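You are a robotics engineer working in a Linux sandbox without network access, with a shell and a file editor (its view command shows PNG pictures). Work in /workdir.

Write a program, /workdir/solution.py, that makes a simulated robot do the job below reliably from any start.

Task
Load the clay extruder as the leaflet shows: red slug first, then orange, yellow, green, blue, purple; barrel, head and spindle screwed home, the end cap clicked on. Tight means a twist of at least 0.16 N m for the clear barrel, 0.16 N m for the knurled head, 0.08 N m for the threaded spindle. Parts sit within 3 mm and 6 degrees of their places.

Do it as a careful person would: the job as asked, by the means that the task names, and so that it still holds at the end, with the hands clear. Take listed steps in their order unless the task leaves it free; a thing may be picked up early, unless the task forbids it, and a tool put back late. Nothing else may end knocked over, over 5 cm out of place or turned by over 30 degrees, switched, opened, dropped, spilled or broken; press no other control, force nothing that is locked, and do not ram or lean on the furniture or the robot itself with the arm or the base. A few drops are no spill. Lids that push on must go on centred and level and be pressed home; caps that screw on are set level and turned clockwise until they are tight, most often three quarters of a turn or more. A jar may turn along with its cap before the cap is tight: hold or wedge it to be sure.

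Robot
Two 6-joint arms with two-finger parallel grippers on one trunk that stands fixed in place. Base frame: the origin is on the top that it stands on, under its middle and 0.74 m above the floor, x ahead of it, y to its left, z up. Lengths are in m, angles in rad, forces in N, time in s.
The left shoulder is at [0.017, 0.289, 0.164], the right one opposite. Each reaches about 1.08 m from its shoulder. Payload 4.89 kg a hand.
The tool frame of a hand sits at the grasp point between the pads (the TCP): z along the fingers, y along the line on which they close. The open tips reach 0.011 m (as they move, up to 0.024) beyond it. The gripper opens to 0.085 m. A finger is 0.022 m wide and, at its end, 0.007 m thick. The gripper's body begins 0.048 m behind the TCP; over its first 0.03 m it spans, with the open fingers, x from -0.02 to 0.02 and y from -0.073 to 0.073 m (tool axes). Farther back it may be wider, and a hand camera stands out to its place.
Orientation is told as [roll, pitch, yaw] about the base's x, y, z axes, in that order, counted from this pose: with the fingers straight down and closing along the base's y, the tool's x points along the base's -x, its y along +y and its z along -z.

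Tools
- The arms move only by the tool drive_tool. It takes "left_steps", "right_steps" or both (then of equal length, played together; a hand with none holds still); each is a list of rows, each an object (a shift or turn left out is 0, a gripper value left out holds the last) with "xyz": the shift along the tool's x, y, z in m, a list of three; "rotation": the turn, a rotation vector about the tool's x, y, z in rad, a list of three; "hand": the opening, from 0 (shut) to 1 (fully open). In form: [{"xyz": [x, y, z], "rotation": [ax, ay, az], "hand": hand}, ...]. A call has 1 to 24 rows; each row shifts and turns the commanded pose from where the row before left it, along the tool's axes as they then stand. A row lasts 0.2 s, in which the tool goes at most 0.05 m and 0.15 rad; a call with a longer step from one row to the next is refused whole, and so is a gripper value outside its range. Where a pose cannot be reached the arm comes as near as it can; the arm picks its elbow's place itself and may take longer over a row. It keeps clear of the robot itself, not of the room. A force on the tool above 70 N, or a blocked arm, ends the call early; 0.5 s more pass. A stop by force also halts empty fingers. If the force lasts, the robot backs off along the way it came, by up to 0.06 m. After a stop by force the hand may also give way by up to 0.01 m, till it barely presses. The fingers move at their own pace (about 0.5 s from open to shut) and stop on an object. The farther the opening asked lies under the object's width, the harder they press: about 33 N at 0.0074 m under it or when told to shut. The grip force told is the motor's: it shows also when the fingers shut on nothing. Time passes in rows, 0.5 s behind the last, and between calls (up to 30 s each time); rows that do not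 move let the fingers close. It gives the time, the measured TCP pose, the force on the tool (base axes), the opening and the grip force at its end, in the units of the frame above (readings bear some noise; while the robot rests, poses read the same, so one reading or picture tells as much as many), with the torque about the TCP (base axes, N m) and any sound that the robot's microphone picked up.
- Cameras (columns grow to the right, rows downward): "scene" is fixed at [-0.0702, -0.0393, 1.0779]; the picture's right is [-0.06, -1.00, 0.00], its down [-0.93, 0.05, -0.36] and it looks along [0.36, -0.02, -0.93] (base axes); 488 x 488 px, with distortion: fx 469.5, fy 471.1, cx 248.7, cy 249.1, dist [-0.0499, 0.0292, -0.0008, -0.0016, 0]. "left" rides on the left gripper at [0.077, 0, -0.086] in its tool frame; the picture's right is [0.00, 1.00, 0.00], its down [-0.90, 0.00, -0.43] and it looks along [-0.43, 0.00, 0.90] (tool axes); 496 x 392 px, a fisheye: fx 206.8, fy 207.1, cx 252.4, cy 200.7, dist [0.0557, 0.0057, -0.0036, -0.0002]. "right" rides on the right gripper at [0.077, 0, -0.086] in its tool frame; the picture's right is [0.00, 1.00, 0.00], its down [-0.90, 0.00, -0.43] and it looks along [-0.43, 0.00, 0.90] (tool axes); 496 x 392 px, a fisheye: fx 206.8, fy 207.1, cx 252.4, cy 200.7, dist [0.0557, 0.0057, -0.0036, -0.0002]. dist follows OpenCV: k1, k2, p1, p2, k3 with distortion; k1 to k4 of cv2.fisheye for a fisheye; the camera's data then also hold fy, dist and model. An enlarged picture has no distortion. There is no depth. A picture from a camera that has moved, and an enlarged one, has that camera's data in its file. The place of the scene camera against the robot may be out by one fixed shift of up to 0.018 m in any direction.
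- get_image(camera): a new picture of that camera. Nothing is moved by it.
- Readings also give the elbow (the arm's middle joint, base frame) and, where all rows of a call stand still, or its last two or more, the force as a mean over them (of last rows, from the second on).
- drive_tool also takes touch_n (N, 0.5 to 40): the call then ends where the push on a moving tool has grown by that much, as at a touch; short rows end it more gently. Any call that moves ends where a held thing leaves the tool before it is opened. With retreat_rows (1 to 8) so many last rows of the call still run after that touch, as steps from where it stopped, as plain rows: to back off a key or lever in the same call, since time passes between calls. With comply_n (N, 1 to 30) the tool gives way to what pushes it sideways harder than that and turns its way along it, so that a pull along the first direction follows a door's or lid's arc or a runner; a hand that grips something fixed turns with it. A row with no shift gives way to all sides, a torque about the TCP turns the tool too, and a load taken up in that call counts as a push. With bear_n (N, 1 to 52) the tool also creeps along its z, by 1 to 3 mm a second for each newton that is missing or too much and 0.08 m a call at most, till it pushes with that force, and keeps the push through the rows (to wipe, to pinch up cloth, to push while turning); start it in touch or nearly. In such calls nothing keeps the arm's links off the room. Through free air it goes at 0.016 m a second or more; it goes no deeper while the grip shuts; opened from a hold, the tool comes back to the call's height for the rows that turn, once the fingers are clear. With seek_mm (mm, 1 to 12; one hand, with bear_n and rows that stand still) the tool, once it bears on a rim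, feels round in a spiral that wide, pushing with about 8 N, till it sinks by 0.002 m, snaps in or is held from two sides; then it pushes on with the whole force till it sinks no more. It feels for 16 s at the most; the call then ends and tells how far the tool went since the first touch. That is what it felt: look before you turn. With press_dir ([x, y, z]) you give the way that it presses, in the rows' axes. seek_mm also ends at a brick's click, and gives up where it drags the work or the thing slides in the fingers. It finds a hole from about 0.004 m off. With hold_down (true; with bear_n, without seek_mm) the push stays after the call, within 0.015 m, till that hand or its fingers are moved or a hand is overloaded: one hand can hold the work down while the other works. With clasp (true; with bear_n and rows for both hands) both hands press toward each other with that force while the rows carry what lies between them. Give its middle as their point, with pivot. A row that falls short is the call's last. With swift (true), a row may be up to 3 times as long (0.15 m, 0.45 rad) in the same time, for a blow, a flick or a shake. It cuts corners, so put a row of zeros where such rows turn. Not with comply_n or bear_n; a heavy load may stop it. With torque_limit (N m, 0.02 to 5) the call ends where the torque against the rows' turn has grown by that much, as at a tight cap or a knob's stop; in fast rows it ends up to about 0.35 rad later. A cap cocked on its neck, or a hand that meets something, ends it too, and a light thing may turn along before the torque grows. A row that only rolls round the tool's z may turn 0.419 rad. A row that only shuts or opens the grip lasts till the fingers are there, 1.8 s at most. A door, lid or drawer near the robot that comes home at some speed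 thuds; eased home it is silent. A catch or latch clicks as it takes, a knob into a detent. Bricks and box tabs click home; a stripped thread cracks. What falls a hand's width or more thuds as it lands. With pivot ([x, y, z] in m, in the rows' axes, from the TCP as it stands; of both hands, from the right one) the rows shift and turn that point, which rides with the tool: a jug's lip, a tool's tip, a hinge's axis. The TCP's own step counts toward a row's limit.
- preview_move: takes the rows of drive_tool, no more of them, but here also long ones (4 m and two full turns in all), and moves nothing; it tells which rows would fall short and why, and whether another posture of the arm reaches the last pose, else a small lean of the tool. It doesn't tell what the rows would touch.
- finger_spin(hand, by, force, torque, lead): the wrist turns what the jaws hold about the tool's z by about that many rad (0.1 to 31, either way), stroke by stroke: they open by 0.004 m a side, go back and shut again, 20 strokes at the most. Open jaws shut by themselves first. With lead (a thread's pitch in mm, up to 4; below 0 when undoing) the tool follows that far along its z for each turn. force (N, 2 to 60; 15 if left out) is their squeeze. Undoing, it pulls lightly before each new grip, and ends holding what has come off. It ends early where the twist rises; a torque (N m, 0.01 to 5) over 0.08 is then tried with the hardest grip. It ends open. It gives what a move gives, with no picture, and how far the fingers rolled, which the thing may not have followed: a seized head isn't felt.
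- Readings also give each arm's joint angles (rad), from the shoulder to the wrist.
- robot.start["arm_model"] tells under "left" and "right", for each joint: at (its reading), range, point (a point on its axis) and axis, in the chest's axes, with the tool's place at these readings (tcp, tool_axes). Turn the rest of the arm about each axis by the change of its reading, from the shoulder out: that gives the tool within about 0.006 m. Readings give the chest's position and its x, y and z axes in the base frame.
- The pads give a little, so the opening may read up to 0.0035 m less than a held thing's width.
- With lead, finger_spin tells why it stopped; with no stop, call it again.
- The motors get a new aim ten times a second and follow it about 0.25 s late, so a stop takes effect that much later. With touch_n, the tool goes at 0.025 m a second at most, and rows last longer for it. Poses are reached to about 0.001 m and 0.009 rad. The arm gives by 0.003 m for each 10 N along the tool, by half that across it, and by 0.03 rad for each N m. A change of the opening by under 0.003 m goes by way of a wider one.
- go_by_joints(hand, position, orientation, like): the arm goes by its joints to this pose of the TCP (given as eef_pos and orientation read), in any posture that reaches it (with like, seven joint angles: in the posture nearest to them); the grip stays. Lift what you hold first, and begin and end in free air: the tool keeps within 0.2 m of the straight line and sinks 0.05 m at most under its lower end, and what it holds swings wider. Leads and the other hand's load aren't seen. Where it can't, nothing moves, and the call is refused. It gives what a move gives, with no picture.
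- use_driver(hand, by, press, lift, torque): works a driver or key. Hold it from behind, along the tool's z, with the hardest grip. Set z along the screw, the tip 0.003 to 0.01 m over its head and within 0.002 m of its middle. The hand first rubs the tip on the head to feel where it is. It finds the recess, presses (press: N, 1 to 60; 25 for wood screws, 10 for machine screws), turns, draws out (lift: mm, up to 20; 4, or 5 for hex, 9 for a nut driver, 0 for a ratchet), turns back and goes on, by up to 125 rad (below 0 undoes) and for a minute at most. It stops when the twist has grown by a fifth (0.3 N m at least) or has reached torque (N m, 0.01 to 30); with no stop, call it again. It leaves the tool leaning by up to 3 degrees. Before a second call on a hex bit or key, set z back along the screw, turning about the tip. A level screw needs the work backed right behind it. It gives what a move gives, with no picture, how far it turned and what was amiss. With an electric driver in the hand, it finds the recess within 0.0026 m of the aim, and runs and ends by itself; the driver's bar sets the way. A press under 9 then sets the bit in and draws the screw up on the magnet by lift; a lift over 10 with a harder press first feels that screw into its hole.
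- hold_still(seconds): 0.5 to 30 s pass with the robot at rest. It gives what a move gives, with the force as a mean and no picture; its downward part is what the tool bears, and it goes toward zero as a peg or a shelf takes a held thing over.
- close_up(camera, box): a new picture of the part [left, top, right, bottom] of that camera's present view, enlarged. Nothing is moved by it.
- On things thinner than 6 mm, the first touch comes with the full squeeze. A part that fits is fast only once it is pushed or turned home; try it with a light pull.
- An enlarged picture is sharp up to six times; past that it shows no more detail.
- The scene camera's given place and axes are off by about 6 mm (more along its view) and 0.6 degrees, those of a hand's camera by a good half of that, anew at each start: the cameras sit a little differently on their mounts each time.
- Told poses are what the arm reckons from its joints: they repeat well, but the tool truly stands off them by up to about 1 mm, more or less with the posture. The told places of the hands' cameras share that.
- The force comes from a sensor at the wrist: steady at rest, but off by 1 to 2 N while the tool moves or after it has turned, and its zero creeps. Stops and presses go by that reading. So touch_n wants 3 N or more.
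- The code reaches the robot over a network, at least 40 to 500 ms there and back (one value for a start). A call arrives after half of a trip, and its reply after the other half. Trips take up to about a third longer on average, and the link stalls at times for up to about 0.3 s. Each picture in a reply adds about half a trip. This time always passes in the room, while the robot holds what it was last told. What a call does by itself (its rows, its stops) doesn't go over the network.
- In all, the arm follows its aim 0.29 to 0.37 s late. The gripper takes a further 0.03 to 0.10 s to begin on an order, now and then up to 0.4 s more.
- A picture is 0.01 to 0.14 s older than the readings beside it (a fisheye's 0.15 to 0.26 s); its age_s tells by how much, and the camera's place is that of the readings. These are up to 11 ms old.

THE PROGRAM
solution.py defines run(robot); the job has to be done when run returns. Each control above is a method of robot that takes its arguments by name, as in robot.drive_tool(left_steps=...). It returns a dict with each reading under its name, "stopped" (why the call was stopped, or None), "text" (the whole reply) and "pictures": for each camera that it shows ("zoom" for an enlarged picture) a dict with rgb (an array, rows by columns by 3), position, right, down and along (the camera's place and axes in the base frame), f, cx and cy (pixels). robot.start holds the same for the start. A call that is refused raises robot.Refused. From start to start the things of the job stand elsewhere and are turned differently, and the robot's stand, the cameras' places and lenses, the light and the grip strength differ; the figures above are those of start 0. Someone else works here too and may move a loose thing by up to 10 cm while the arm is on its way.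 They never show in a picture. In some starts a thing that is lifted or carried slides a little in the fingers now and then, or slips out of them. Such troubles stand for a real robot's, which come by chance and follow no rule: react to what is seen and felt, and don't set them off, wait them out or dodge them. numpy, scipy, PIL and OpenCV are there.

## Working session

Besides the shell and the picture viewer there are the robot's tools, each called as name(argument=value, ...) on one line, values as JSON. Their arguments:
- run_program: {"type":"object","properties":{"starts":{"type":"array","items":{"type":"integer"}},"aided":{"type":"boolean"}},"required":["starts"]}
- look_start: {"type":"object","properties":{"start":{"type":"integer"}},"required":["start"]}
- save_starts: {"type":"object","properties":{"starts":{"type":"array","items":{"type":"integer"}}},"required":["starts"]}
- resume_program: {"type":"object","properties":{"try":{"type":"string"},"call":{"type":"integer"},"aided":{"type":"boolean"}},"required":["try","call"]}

Start 0 reads:
t: 0.0
left_eef_pos: [0.5479, 0.1196, 0.2826]
left_orientation: [0.0, 0.002, 0.002]
left_wrist_force: [0.0, 0.0, 0.0]
left_torque: [0.0, 0.0, 0.0]
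left_opening: 0.0851
left_grip_force: 0.0
left_joint angles: [0.316, 0.166, 0.0, 1.555, 1.719, 1.569, 0.318]
left_elbow: [0.1241, 0.392, 0.5831]
right_eef_pos: [0.5672, -0.4564, 0.3057]
right_orientation: [0.0, 0.0, 0.0]
right_wrist_force: [0.0, 0.0, 0.0]
right_torque: [0.0, 0.0, 0.0]
right_opening: 0.0851
right_grip_force: 0.0
right_joint angles: [-0.339, 0.002, 0.0, 1.676, 1.677, 1.571, -0.339]
right_elbow: [0.0631, -0.414, 0.5891]
chest position: [-0.0001, -0.0, 0.164]
chest axes: [[1.0, 0.0004, 0.0], [-0.0004, 1.0, 0.0], [0.0, 0.0, 1.0]]
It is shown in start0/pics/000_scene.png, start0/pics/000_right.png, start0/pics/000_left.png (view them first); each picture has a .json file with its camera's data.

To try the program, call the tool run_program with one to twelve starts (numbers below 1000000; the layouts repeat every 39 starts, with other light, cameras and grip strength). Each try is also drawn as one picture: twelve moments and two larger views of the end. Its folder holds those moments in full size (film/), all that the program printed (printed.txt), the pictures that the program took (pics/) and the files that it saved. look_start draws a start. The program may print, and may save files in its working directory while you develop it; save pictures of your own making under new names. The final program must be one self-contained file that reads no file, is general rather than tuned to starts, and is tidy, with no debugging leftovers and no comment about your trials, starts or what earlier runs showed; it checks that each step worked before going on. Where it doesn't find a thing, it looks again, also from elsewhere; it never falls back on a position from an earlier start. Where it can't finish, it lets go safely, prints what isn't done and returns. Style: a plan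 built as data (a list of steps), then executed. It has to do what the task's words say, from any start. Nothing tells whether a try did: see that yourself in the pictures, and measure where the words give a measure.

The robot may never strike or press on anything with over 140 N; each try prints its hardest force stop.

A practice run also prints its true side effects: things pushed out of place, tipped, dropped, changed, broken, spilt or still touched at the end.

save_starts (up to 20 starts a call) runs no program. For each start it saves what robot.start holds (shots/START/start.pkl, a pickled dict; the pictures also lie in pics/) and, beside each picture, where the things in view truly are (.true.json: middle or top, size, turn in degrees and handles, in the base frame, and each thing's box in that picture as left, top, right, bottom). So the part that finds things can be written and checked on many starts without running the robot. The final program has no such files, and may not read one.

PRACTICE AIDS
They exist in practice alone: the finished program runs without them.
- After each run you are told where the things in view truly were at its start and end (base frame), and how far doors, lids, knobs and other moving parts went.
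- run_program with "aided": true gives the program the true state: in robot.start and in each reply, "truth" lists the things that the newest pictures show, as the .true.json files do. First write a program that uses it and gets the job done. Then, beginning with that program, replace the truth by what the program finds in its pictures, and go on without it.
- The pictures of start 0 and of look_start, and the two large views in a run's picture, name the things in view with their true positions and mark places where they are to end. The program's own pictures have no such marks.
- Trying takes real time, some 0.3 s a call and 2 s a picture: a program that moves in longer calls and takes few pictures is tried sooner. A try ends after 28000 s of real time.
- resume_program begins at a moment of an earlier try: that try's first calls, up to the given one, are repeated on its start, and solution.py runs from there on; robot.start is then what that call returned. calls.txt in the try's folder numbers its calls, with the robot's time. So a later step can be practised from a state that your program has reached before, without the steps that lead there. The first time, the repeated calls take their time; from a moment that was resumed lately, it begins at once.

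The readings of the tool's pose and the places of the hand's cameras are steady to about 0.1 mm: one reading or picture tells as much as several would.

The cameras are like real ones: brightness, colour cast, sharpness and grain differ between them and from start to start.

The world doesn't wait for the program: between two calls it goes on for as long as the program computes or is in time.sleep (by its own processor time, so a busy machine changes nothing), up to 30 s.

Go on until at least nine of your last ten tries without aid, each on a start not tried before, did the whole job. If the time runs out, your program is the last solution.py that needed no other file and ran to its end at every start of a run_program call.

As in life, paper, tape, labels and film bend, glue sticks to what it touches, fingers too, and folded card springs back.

```bash
cd /workdir; ls -laR . | head -50; nproc; free -g; python3 -c "import cv2, scipy, numpy; print(cv2.__version__, scipy.__version__, numpy.__version__)"; python3 --version
```

```text
.:
total 16
drwxr-xr-x  4 agent agent 4096 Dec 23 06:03 .
drwxr-xr-x 22 root  root  4096 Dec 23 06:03 ..
drwxr-xr-x  2 agent agent 4096 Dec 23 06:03 pics
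drwxr-xr-x  3 agent agent 4096 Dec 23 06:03 start0

./pics:
total 8
drwxr-xr-x 2 agent agent 4096 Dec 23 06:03 .
drwxr-xr-x 4 agent agent 4096 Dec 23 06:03 ..

./start0:
total 12
drwxr-xr-x 3 agent agent 4096 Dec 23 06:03 .
drwxr-xr-x 4 agent agent 4096 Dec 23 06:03 ..
drwxr-xr-x 2 agent agent 4096 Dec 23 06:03 pics

./start0/pics:
total 912
drwxr-xr-x 2 agent agent   4096 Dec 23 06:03 .
drwxr-xr-x 3 agent agent   4096 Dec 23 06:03 ..
-rw-r--r-- 1 agent agent    272 Jan  1  1970 000_left.json
-rw-r--r-- 1 agent agent 279731 Jan  1  1970 000_left.png
-rw-r--r-- 1 agent agent    274 Jan  1  1970 000_right.json
-rw-r--r-- 1 agent agent 260778 Jan  1  1970 000_right.png
-rw-r--r-- 1 agent agent    280 Jan  1  1970 000_scene.json
-rw-r--r-- 1 agent agent 365833 Jan  1  1970 000_scene.png
2
               total        used        free      shared  buff/cache   available
Mem:               3           0           3           0           0           3
Swap:              0           0           0
4.12.0 1.16.1 2.3.5
Python 3.13.15
```

View /workdir/start0/pics/000_scene.png

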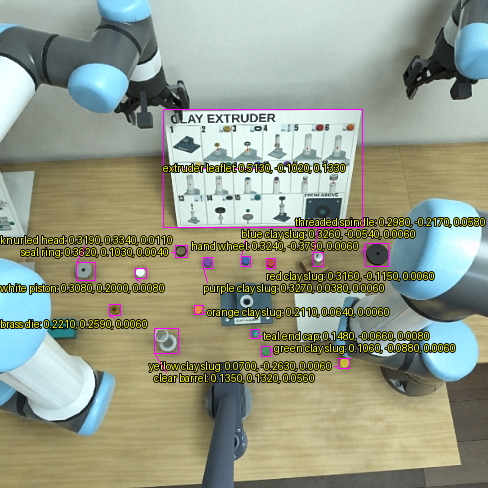

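View /workdir/start0/pics/000_left.png

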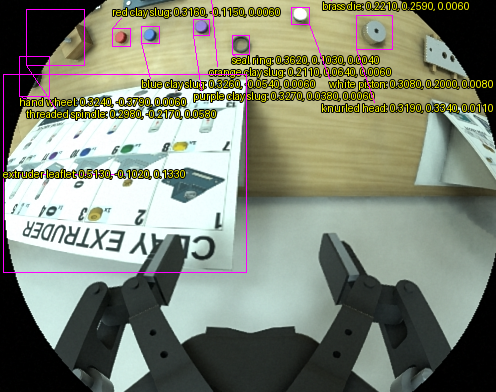

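View /workdir/start0/pics/000_right.png

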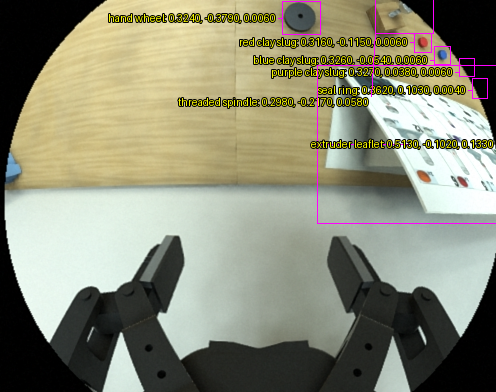

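```bash
cd /workdir; cat start0/pics/*.json; cat > solution.py <<'EOF'
import pickle, numpy as np
from PIL import Image
def run(robot):
    s = robot.start
    for k,v in s.items():
        if k!='pictures': print(k, v)
    for k,p in s['pictures'].items():
        print(k, {a:b for a,b in p.items() if a!='rgb'})
    boxes = [[160,100,370,235],[165,120,240,195],[225,120,300,195],[290,120,365,195],[165,160,240,235],[225,160,300,235],[290,160,365,235],[205,270,285,350],[135,300,215,380],[60,240,160,340],[160,225,240,305],[290,220,400,330]]
    for i,b in enumerate(boxes):
        r = robot.close_up(camera='scene', box=b)
        p = r['pictures']['zoom']
        print(i, p['rgb'].shape, {a:b for a,b in p.items() if a!='rgb'})
        if i==0: print(r['text']); print(r.keys())
EOF
```

```text
{"position": [0.4714, 0.1206, 0.3685], "right": [-0.0015, 1.0, 0.0001], "down": [0.9038, 0.0014, 0.4279], "along": [0.4279, 0.0008, -0.9038], "f": 206.8, "cx": 252.4, "cy": 200.7, "fy": 207.1, "dist": [0.0557, 0.0057, -0.0036, -0.0002], "model": "fisheye", "age_s": 0.184}{"position": [0.4911, -0.4577, 0.3903], "right": [-0.0002, 1.0, 0.0014], "down": [0.9027, -0.0004, 0.4303], "along": [0.4303, 0.0013, -0.9027], "f": 206.8, "cx": 252.4, "cy": 200.7, "fy": 207.1, "dist": [0.0557, 0.0057, -0.0036, -0.0002], "model": "fisheye", "age_s": 0.207}{"position": [-0.0702, -0.0393, 1.0779], "right": [-0.0578, -0.9983, 0.0], "down": [-0.931, 0.0539, -0.3609], "along": [0.3603, -0.0209, -0.9326], "f": 469.5, "cx": 248.7, "cy": 249.1, "fy": 471.1, "dist": [-0.0499, 0.0292, -0.0008, -0.0016, 0], "model": "radial", "age_s": 0.045}
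```

run_program(starts=[0], aided=true)

```text
start 0: the program ran to its end; ended at 2 s after 12 calls; force stops 0; side effects: none; picture: runs/001_start0/film.png
truly, at the start (base frame, m): brass die middle [0.221, 0.259, 0.006], turned 63.0 degrees; seal ring middle [0.362, 0.103, 0.004], turned -172.0 degrees; red clay slug middle [0.316, -0.115, 0.006], turned -15.0 degrees; orange clay slug middle [0.211, 0.064, 0.006], turned -71.0 degrees; yellow clay slug middle [0.07, -0.263, 0.006], turned 34.0 degrees; green clay slug middle [0.106, -0.088, 0.006], turned 66.0 degrees; blue clay slug middle [0.326, -0.054, 0.006], turned -92.0 degrees; purple clay slug middle [0.327, 0.038, 0.006], turned -13.0 degrees; white piston middle [0.308, 0.2, 0.008], turned 56.0 degrees; hand wheel middle [0.324, -0.379, 0.006], turned 117.0 degrees; clear barrel middle [0.135, 0.132, 0.056], turned 0.0 degrees; knurled head middle [0.319, 0.334, 0.011], turned 106.0 degrees; threaded spindle middle [0.298, -0.217, 0.058], turned -65.0 degrees; teal end cap middle [0.148, -0.066, 0.008], turned -61.0 degrees; extruder leaflet middle [0.513, -0.102, 0.133], turned -92.0 degrees
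truly, at the end (base frame, m): brass die middle [0.221, 0.259, 0.006], turned 63.0 degrees; seal ring middle [0.362, 0.103, 0.004], turned -172.0 degrees; red clay slug middle [0.316, -0.115, 0.006], turned -15.0 degrees; orange clay slug middle [0.211, 0.064, 0.006], turned -71.0 degrees; yellow clay slug middle [0.07, -0.263, 0.006], turned 34.0 degrees; green clay slug middle [0.106, -0.088, 0.006], turned 66.0 degrees; blue clay slug middle [0.326, -0.054, 0.006], turned -92.0 degrees; purple clay slug middle [0.327, 0.038, 0.006], turned -13.0 degrees; white piston middle [0.308, 0.2, 0.008], turned 56.0 degrees; hand wheel middle [0.324, -0.379, 0.006], turned 117.0 degrees; clear barrel middle [0.135, 0.132, 0.056], turned 0.0 degrees; knurled head middle [0.319, 0.334, 0.011], turned 106.0 degrees; threaded spindle middle [0.298, -0.217, 0.058], turned -65.0 degrees; teal end cap middle [0.148, -0.066, 0.008], turned -61.0 degrees; extruder leaflet middle [0.513, -0.102, 0.133], turned -92.0 degrees
, -0.0393,  1.0779]), 'right': array([-0.0578, -0.9983,  0.    ]), 'down': array([-0.931 ,  0.0539, -0.3609]), 'along': array([ 0.3603, -0.0209, -0.9326]), 'f': 3040.4, 'cx': 153.7, 'cy': 836.7, 'age_s': 0.052}
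3 (488, 488, 3) {'position': array([-0.0702, -0.0393,  1.0779]), 'right': array([-0.0578, -0.9983,  0.    ]), 'down': array([-0.931 ,  0.0539, -0.3609]), 'along': array([ 0.3603, -0.0209, -0.9326]), 'f': 3023.6, 'cx': -266.7, 'cy': 834.5, 'age_s': 0.046}
4 (488, 488, 3) {'position': array([-0.0702, -0.0393,  1.0779]), 'right': array([-0.0578, -0.9983,  0.    ]), 'down': array([-0.931 ,  0.0539, -0.3609]), 'along': array([ 0.3603, -0.0209, -0.9326]), 'f': 3050.6, 'cx': 544.4, 'cy': 578.7, 'age_s': 0.039}
5 (488, 488, 3) {'position': array([-0.0702, -0.0393,  1.0779]), 'right': array([-0.0578, -0.9983,  0.    ]), 'down': array([-0.931 ,  0.0539, -0.3609]), 'along': array([ 0.3603, -0.0209, -0.9326]), 'f': 3050.6, 'cx': 153.7, 'cy': 578.7, 'age_s': 0.033}
6 (488, 488, 3) {'position': array([-0.0702, -0.0393,  1.0779]), 'right': array([-0.0578, -0.9983,  0.    ]), 'down': array([-0.931 ,  0.0539, -0.3609]), 'along': array([ 0.3603, -0.0209, -0.9326]), 'f': 3030.3, 'cx': -266.7, 'cy': 577.2, 'age_s': 0.036}
7 (488, 488, 3) {'position': array([-0.0702, -0.0393,  1.0779]), 'right': array([-0.0578, -0.9983,  0.    ]), 'down': array([-0.931 ,  0.0539, -0.3609]), 'along': array([ 0.3603, -0.0209, -0.9326]), 'f': 2856.5, 'cx': 266.1, 'cy': -126.3, 'age_s': 0.03}
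8 (488, 488, 3) {'position': array([-0.0702, -0.0393,  1.0779]), 'right': array([-0.0578, -0.9983,  0.    ]), 'down': array([-0.931 ,  0.0539, -0.3609]), 'along': array([ 0.3603, -0.0209, -0.9326]), 'f': 2844.6, 'cx': 692.1, 'cy': -307.7, 'age_s': 0.057}
9 (488, 488, 3) {'position': array([-0.0702, -0.0393,  1.0779]), 'right': array([-0.0578, -0.9983,  0.    ]), 'down': array([-0.931 ,  0.0539, -0.3609]), 'along': array([ 0.3603, -0.0209, -0.9326]), 'f': 2262.1, 'cx': 915.5, 'cy': 45.4, 'age_s': 0.05}
10 (488, 488, 3) {'position': array([-0.0702, -0.0393,  1.0779]), 'right': array([-0.0578, -0.9983,  0.    ]), 'down': array([-0.931 ,  0.0539, -0.3609]), 'along': array([ 0.3603, -0.0209, -0.9326]), 'f': 2859.5, 'cx': 540.9, 'cy': 146.9, 'age_s': 0.03}
11 (488, 488, 3) {'position': array([-0.0702, -0.0393,  1.0779]), 'right': array([-0.0578, -0.9983,  0.    ]), 'down': array([-0.931 ,  0.0539, -0.3609]), 'along': array([ 0.3603, -0.0209, -0.9326]), 'f': 2059.7, 'cx': -181.3, 'cy': 129.4, 'age_s': 0.054}
```

```bash
cd /workdir; ls -R runs/001_start0; head -c 9000 runs/001_start0/printed.txt
```

```text
runs/001_start0:
calls.txt
film
film.png
pics
printed.txt
solution.py

runs/001_start0/film:
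00_0s.png
01_0s.png
02_0s.png
03_0s.png
04_0s.png
05_0s.png
06_2s.png
07_2s.png
08_2s.png
09_2s.png
10_2s.png
11_2s.png

runs/001_start0/pics:
000_left.json
000_left.png
000_right.json
000_right.png
000_scene.json
000_scene.png
001_zoom.json
001_zoom.png
002_zoom.json
002_zoom.png
003_zoom.json
003_zoom.png
004_zoom.json
004_zoom.png
005_zoom.json
005_zoom.png
006_zoom.json
006_zoom.png
007_zoom.json
007_zoom.png
008_zoom.json
008_zoom.png
009_zoom.json
009_zoom.png
010_zoom.json
010_zoom.png
011_zoom.json
011_zoom.png
012_zoom.json
012_zoom.png
stopped None
text t: 0.0
left_eef_pos: [0.5479, 0.1196, 0.2826]
left_orientation: [0.0, 0.002, 0.002]
left_wrist_force: [0.0, 0.0, 0.0]
left_torque: [0.0, 0.0, 0.0]
left_opening: 0.0851
left_grip_force: 0.0
left_joint angles: [0.316, 0.166, 0.0, 1.555, 1.719, 1.569, 0.318]
left_elbow: [0.1241, 0.392, 0.5831]
right_eef_pos: [0.5672, -0.4564, 0.3057]
right_orientation: [0.0, 0.0, 0.0]
right_wrist_force: [0.0, 0.0, 0.0]
right_torque: [0.0, 0.0, 0.0]
right_opening: 0.0851
right_grip_force: 0.0
right_joint angles: [-0.339, 0.002, 0.0, 1.676, 1.677, 1.571, -0.339]
right_elbow: [0.0631, -0.414, 0.5891]
chest position: [-0.0001, -0.0, 0.164]
chest axes: [[1.0, 0.0004, 0.0], [-0.0004, 1.0, 0.0], [0.0, 0.0, 1.0]]
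t 0.0
left_eef_pos [0.5479, 0.1196, 0.2826]
left_orientation [0.0, 0.002, 0.002]
left_wrist_force [0.0, 0.0, 0.0]
left_torque [0.0, 0.0, 0.0]
left_opening 0.0851
left_grip_force 0.0
left_joint angles [0.316, 0.166, 0.0, 1.555, 1.719, 1.569, 0.318]
left_elbow [0.1241, 0.392, 0.5831]
right_eef_pos [0.5672, -0.4564, 0.3057]
right_orientation [0.0, 0.0, 0.0]
right_wrist_force [0.0, 0.0, 0.0]
right_torque [0.0, 0.0, 0.0]
right_opening 0.0851
right_grip_force 0.0
right_joint angles [-0.339, 0.002, 0.0, 1.676, 1.677, 1.571, -0.339]
right_elbow [0.0631, -0.414, 0.5891]
chest position [-0.0001, -0.0, 0.164]
chest axes [[1.0, 0.0004, 0.0], [-0.0004, 1.0, 0.0], [0.0, 0.0, 1.0]]
truth [{'name': 'brass die', 'centre': [0.221, 0.259, 0.006], 'size': [0.022, 0.022, 0.011], 'yaw': 63.0, 'tilt': 0, 'foot_top_z': [0.0, 0.011]}, {'name': 'seal ring', 'centre': [0.362, 0.103, 0.004], 'size': [0.029, 0.028, 0.008], 'yaw': -172.0, 'tilt': 0, 'foot_top_z': [0.0, 0.008]}, {'name': 'red clay slug', 'centre': [0.316, -0.115, 0.006], 'size': [0.021, 0.021, 0.012], 'yaw': -15.0, 'tilt': 0, 'foot_top_z': [0.0, 0.012]}, {'name': 'orange clay slug', 'centre': [0.211, 0.064, 0.006], 'size': [0.021, 0.021, 0.012], 'yaw': -71.0, 'tilt': 0, 'foot_top_z': [0.0, 0.012]}, {'name': 'yellow clay slug', 'centre': [0.07, -0.263, 0.006], 'size': [0.021, 0.021, 0.012], 'yaw': 34.0, 'tilt': 0, 'foot_top_z': [0.0, 0.012]}, {'name': 'green clay slug', 'centre': [0.106, -0.088, 0.006], 'size': [0.021, 0.021, 0.012], 'yaw': 66.0, 'tilt': 0, 'foot_top_z': [0.0, 0.012]}, {'name': 'blue clay slug', 'centre': [0.326, -0.054, 0.006], 'size': [0.021, 0.021, 0.012], 'yaw': -92.0, 'tilt': 0, 'foot_top_z': [0.0, 0.012]}, {'name': 'purple clay slug', 'centre': [0.327, 0.038, 0.006], 'size': [0.021, 0.021, 0.012], 'yaw': -13.0, 'tilt':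 0, 'foot_top_z': [0.0, 0.012]}, {'name': 'white piston', 'centre': [0.308, 0.2, 0.008], 'size': [0.022, 0.022, 0.016], 'yaw': 56.0, 'tilt': 0, 'foot_top_z': [0.0, 0.016]}, {'name': 'hand wheel', 'centre': [0.324, -0.379, 0.006], 'size': [0.054, 0.051, 0.012], 'yaw': 117.0, 'tilt': 0, 'foot_top_z': [0.0, 0.012]}, {'name': 'clear barrel', 'centre': [0.135, 0.132, 0.056], 'size': [0.039, 0.037, 0.111], 'yaw': 0.0, 'tilt': 0, 'foot_top_z': [0.0, 0.111]}, {'name': 'knurled head', 'centre': [0.319, 0.334, 0.011], 'size': [0.039, 0.037, 0.022], 'yaw': 106.0, 'tilt': 0, 'foot_top_z': [0.0, 0.022]}, {'name': 'threaded spindle', 'centre': [0.298, -0.217, 0.058], 'size': [0.022, 0.022, 0.103], 'yaw': -65.0, 'tilt': 0, 'foot_top_z': [0.006, 0.109]}, {'name': 'teal end cap', 'centre': [0.148, -0.066, 0.008], 'size': [0.018, 0.018, 0.015], 'yaw': -61.0, 'tilt': 0, 'foot_top_z': [0.0, 0.015]}, {'name': 'extruder leaflet', 'centre': [0.513, -0.102, 0.133], 'size': [0.42, 0.193, 0.265], 'yaw': -92.0, 'tilt': 0, 'foot_top_z': [0.0, 0.265]}]
arm_model {'left': {'at': [0.31538, 0.16511, 0.0, 1.55544, 1.71915, 1.56957, 0.31695], 'range': [[-2.96706, 2.96706], [-1.65806, 1.95477], [0.0, 0.0], [0.03491, 2.86234], [-1.15192, 4.76475], [-2.96706, 2.96706], [-3.05433, 3.05433]], 'point': [[0.06, 0.42, 0.0], [0.0172, 0.2888, 0.0], [0.0172, 0.2888, 0.0], [0.1242, 0.3917, 0.4193], [0.4927, 0.2714, 0.3608], [0.4533, 0.1507, 0.3608], [0.5482, 0.1196, 0.2607]], 'axis': [[0.0, 0.0, -1.0], [0.3103, 0.9507, 0.0], [0.0, 0.0, 0.0], [0.3103, 0.9507, 0.0], [-0.3103, -0.9507, 0.0], [0.9507, -0.3103, -0.0013], [0.0016, 0.0007, 1.0]], 'slides': [False, False, False, False, False, False, False], 'tcp': [0.548, 0.1195, 0.1186], 'tool_axes': [[-1.0, -0.0016, 0.0016], [-0.0016, 1.0, -0.0007], [-0.0016, -0.0007, -1.0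]]}, 'right': {'at': [-0.33912, 0.00105, 0.0, 1.67499, 1.67656, 1.5701, -0.33929], 'range': [[-2.96706, 2.96706], [-1.65806, 1.95477], [0.0, 0.0], [0.03491, 2.86234], [-1.15192, 4.76475], [-2.96706, 2.96706], [-3.05433, 3.05433]], 'point': [[0.06, -0.42, 0.0], [0.1059, -0.2899, 0.0], [0.1059, -0.2899, 0.0], [0.0627, -0.4135, 0.425], [0.4304, -0.5432, 0.3839], [0.4726, -0.4234, 0.3839], [0.567, -0.4567, 0.2839]], 'axis': [[0.0, 0.0, 1.0], [0.3326, 0.9431, 0.0], [0.0, 0.0, 0.0], [0.3326, 0.9431, 0.0], [-0.3326, -0.9431, 0.0], [-0.9431, 0.3326, -0.0005], [0.0008, 0.0006, -1.0]], 'slides': [False, False, False, False, False, False, False], 'tcp': [0.5671, -0.4566, 0.1419], 'tool_axes': [[-1.0, -0.0001, -0.0008], [-0.0001, 1.0, 0.0006], [0.0008, 0.0006, -1.0]]}}
scene {'position': array([-0.0702, -0.0393,  1.0779]), 'right': array([-0.0578, -0.9983,  0.    ]), 'down': array([-0.931 ,  0.0539, -0.3609]), 'along': array([ 0.3603, -0.0209, -0.9326]), 'f': 469.5, 'cx': 248.7, 'cy': 249.1, 'fy': 471.1, 'dist': array([-0.0499,  0.0292, -0.0008, -0.0016,  0.    ]), 'model': 'radial', 'age_s': 0.045}
right {'position': array([ 0.4911, -0.4577,  0.3903]), 'right': array([-2.0e-04,  1.0e+00,  1.4e-03]), 'down': array([ 9.027e-01, -4.000e-04,  4.303e-01]), 'along': array([ 0.4303,  0.0013, -0.9027]), 'f': 206.8, 'cx': 252.4, 'cy': 200.7, 'fy': 207.1, 'dist': array([ 0.0557,  0.0057, -0.0036, -0.0002]), 'model': 'fisheye', 'age_s': 0.207}
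left {'position': array([0.4714, 0.1206, 0.3685]), 'right': array([-1.5e-03,  1.0e+00,  1.0e-04]), 'down': array([0.9038, 0.0014, 0.4279]), 'along': array([ 4.279e-01,  8.000e-04, -9.038e-01]), 'f': 206.8, 'cx': 252.4, 'cy': 200.7, 'fy': 207.1, 'dist': array([ 0.0557,  0.0057, -0.0036, -0.0002]), 'model': 'fisheye', 'age_s': 0.184}
0 (488, 488, 3) {'position': array([-0.0702, -0.0393,  1.0779]), 'right': array([-0.0578, -0.9983,  0.    ]), 'down': array([-0.931 ,  0.0539, -0.3609]), 'along': array([ 0.3603, -0.0209, -0.9326]), 'f': 1083.6, 'cx': 205.5, 'cy': 432.9, 'age_s': 0.035}
2.31 times; it has an f, cx and cy of its own
dict_keys(['stopped', 'text', '2.31 times; it has an f, cx and cy of its own', 'truth', 'pictures'])
1 (488, 488, 3) {'position': array([-0.0702, -0.0393,  1.0779]), 'right': array([-0.0578, -0.9983,  0.    ]), 'down': array([-0.931 ,  0.0539, -0.3609]), 'along': array([ 0.3603, -0.0209, -0.9326]), 'f': 3043.7, 'cx': 544.3, 'cy': 837.4, 'age_s': 0.049}
2 (488, 488, 3) {'position': array([-0.0702, -0.0393,  1.0779]), 'right': array([-0.0578, -0.9983,  0.    ]), 'down': array([-0.931 ,  0.0539, -0.3609]), 'along': array([ 0.3603, -0.0209, -0.9326]), 'f': 3040.4, 'cx': 153.7, 'cy': 836.7, 'age_s': 0.052}
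3 (488, 488, 3) {'position': array([-0.0702, -0.0393,  1.0779]), 'right': array([-0.0578, -0.9983,  0.    ]), 'down': array([-0.931 ,  0.0539, -0.3609]), 'along': array([ 0.3603, -0.0209, -0.9326]), 'f': 3023.6, 'cx': -266.7, 'cy': 834.5, 'age_s': 0.046}
4 (488, 488, 3) {'position': array([-0.0702, -0.0393,  1.0779]), 'right': array([-0.0578, -0.9983,  0.    ]), 'down': array([-0.931 ,  0.0539, -0.3609]), 'along': array([ 0.3603, -0.0209, -0.9326]), 'f': 3050.6, 'cx': 544.4, 'cy': 578.7, 'age_s': 0.039}
5 (488, 488, 3) {'position': array([-0.0702, -0.0393,  1.0779]), 'right': array([-0.0578, -0.9983,  0.    ]), 'down': array([-0.931 ,  0.0539, -0.3609]), 'along': array([ 0.3603, -0.0209, -0.9326]), 'f': 3050.6, 'cx': 153.7, 'cy': 578.7, 'age_s': 0.033}
6 (488, 488, 3) {'position': array([-0.0702, -0.0393,  1.0779]), 'right': array([-0.0578, -0.9983,  0.    ]), 'down': array([-0.931 ,  0.0539, -0.3609]), 'along': array([ 0.3603, -0.0209, -0.9326]), 'f': 3030.3, 'cx': -266.7, 'cy': 577.2, 'age_s': 0.036}
7 (488, 488, 3) {'position': array([-0.0702, -0.0393,  1.0779]), 'right': array([-0.0578, -0.9983,  0.    ]), 'down': array([-0.931 ,  0.0539, -0.3609]), 'along': array([ 0.3603, -0.0209, -0.9326]), 'f': 2856.5, 'cx': 266.1, 'cy': -126.3, 'age_s': 0.03}
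8 (488, 488, 3) {'position': array([-0.0702, -0.0393,  1.0779]), 'right': array([-0.0578, -0.9983,  0.    ]), 'down': array([-0.931 ,  0.0539, -0.3609]), 'along': array([ 0.3603, -0.0209, -0.9326]), 'f': 2844.6, 'cx': 692.1, 'cy': -307.7, 'age_s': 0.057}
9 (488, 488, 3) {'position': array([-0.0702, -0.0393,  1.0779]), 'right': array([-0.0578, -0.9983,  0.    ]), 'down': array([-0.931 ,  0.0539, -0.3609]), 'along': array([ 0.3603, -0.0209, -0.9326]), 'f': 2262.1, 'cx': 915.5, 'cy': 45.4, 'age_s': 0.05}
10 (488, 488, 3) {'position': array([-0.0702, -0.0393,  1.0779]), 'right': array([-0.0578, -0.9983,  0.    ]), 'down': array([-0.931 ,  0.0539, -0.3609]), 'along': array([ 0.3603, -0.0209, -0.9326]), 'f': 2859.
```

```bash
cd /workdir; mkdir -p tmp; cat > mont.py <<'EOF'
import sys
from PIL import Image
def mont(files, out, cols=3, scale=1.0):
    ims=[Image.open(f).convert('RGB') for f in files]
    w=int(max(i.width for i in ims)*scale); h=int(max(i.height for i in ims)*scale)
    rows=(len(ims)+cols-1)//cols
    M=Image.new('RGB',(w*cols,h*rows))
    for k,i in enumerate(ims):
        M.paste(i.resize((int(i.width*scale),int(i.height*scale)),Image.LANCZOS),((k%cols)*w,(k//cols)*h))
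    M.save(out)
if __name__=='__main__':
    mont(sys.argv[4:], sys.argv[1], int(sys.argv[2]), float(sys.argv[3]))
EOF
P=runs/001_start0/pics; python3 mont.py tmp/a.png 3 1 $P/00[2-7]_zoom.png; python3 mont.py tmp/b.png 3 1 $P/001_zoom.png $P/00[89]_zoom.png $P/01?_zoom.png
```

```text
(no output)
```

View /workdir/tmp/a.png

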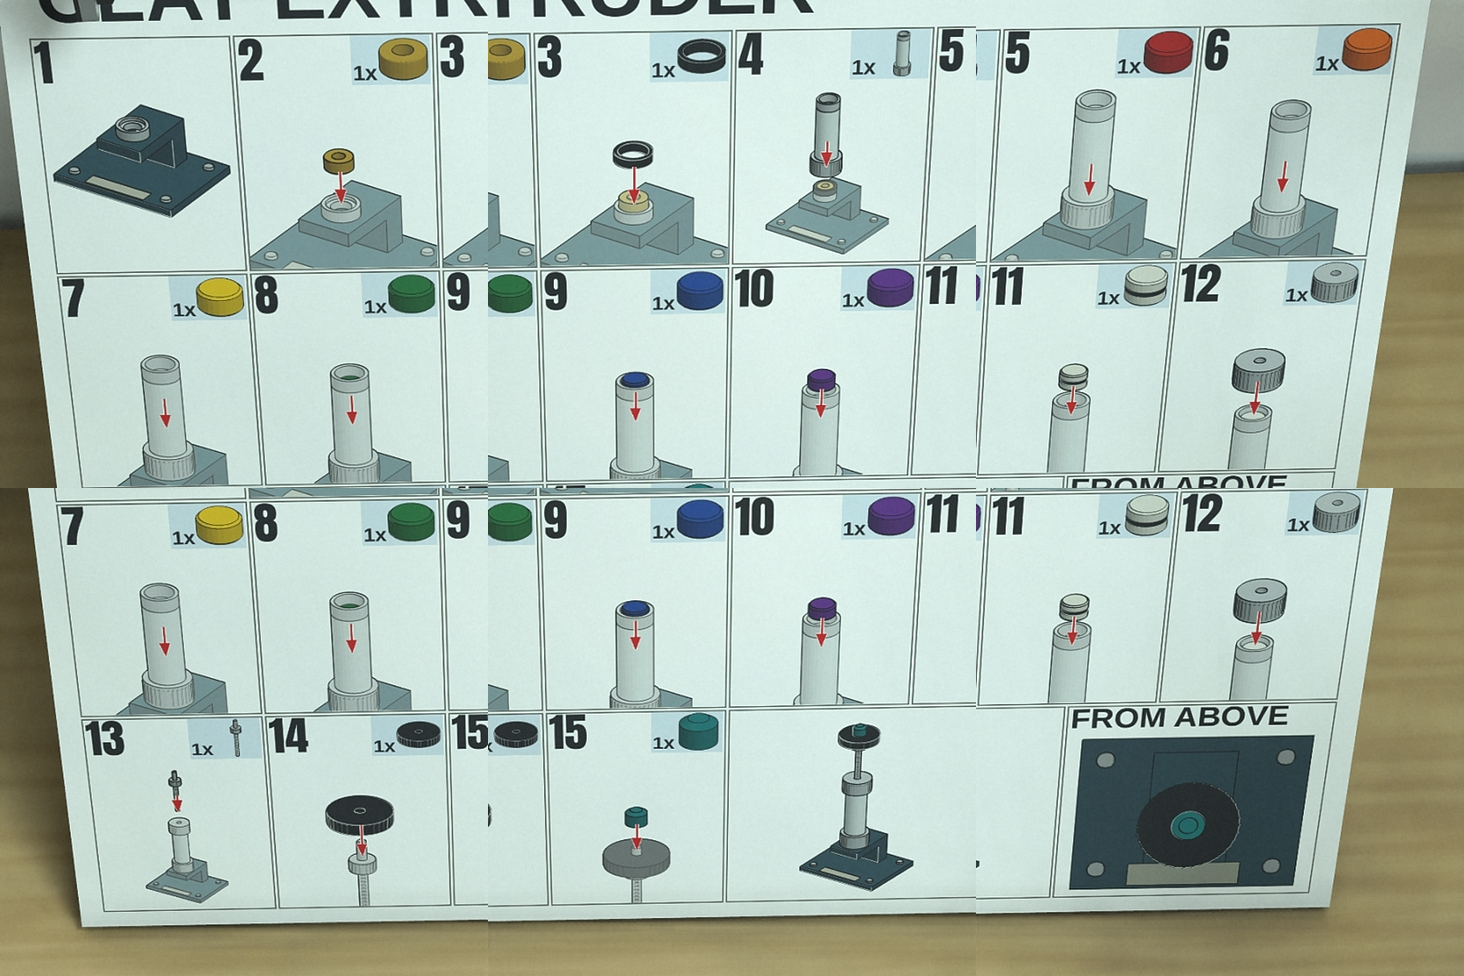

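View /workdir/tmp/b.png

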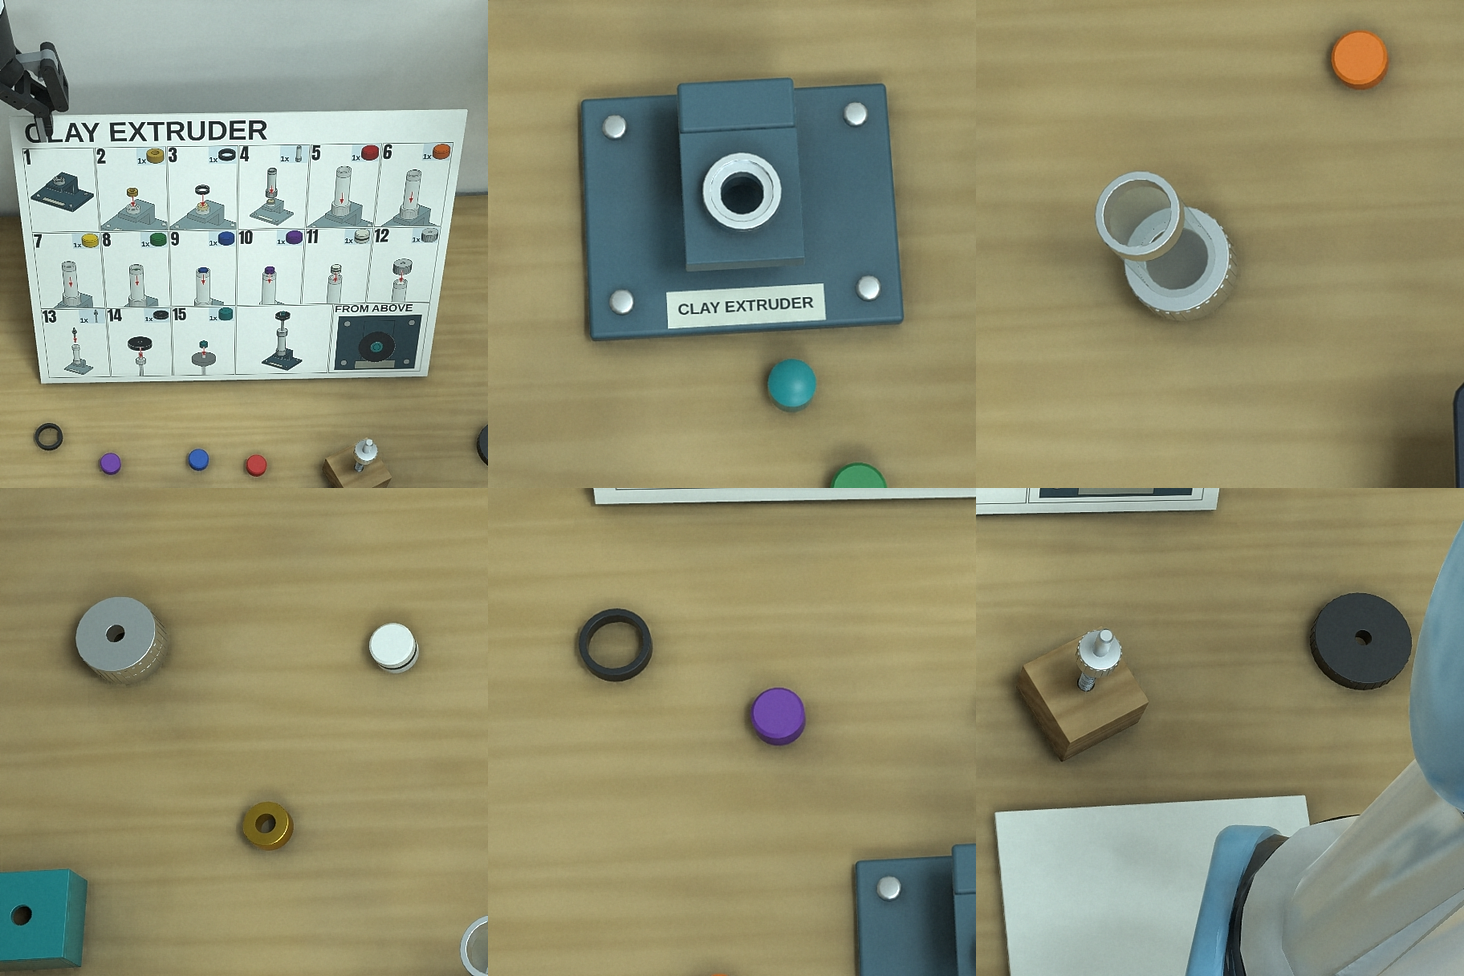

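save_starts(starts=[0,1,2,3,4,5,6,7,8,9,10,11])

```text
shots/0: start.pkl, pics/000_scene.true.json, pics/000_right.true.json, pics/000_left.true.json
shots/1: start.pkl, pics/000_scene.true.json, pics/000_right.true.json, pics/000_left.true.json
shots/2: start.pkl, pics/000_scene.true.json, pics/000_right.true.json, pics/000_left.true.json
shots/3: start.pkl, pics/000_scene.true.json, pics/000_right.true.json, pics/000_left.true.json
shots/4: start.pkl, pics/000_scene.true.json, pics/000_right.true.json, pics/000_left.true.json
shots/5: start.pkl, pics/000_scene.true.json, pics/000_right.true.json, pics/000_left.true.json
shots/6: start.pkl, pics/000_scene.true.json, pics/000_right.true.json, pics/000_left.true.json
shots/7: start.pkl, pics/000_scene.true.json, pics/000_right.true.json, pics/000_left.true.json
shots/8: start.pkl, pics/000_scene.true.json, pics/000_right.true.json, pics/000_left.true.json
shots/9: start.pkl, pics/000_scene.true.json, pics/000_right.true.json, pics/000_left.true.json
shots/10: start.pkl, pics/000_scene.true.json, pics/000_right.true.json, pics/000_left.true.json
shots/11: start.pkl, pics/000_scene.true.json, pics/000_right.true.json, pics/000_left.true.json
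```

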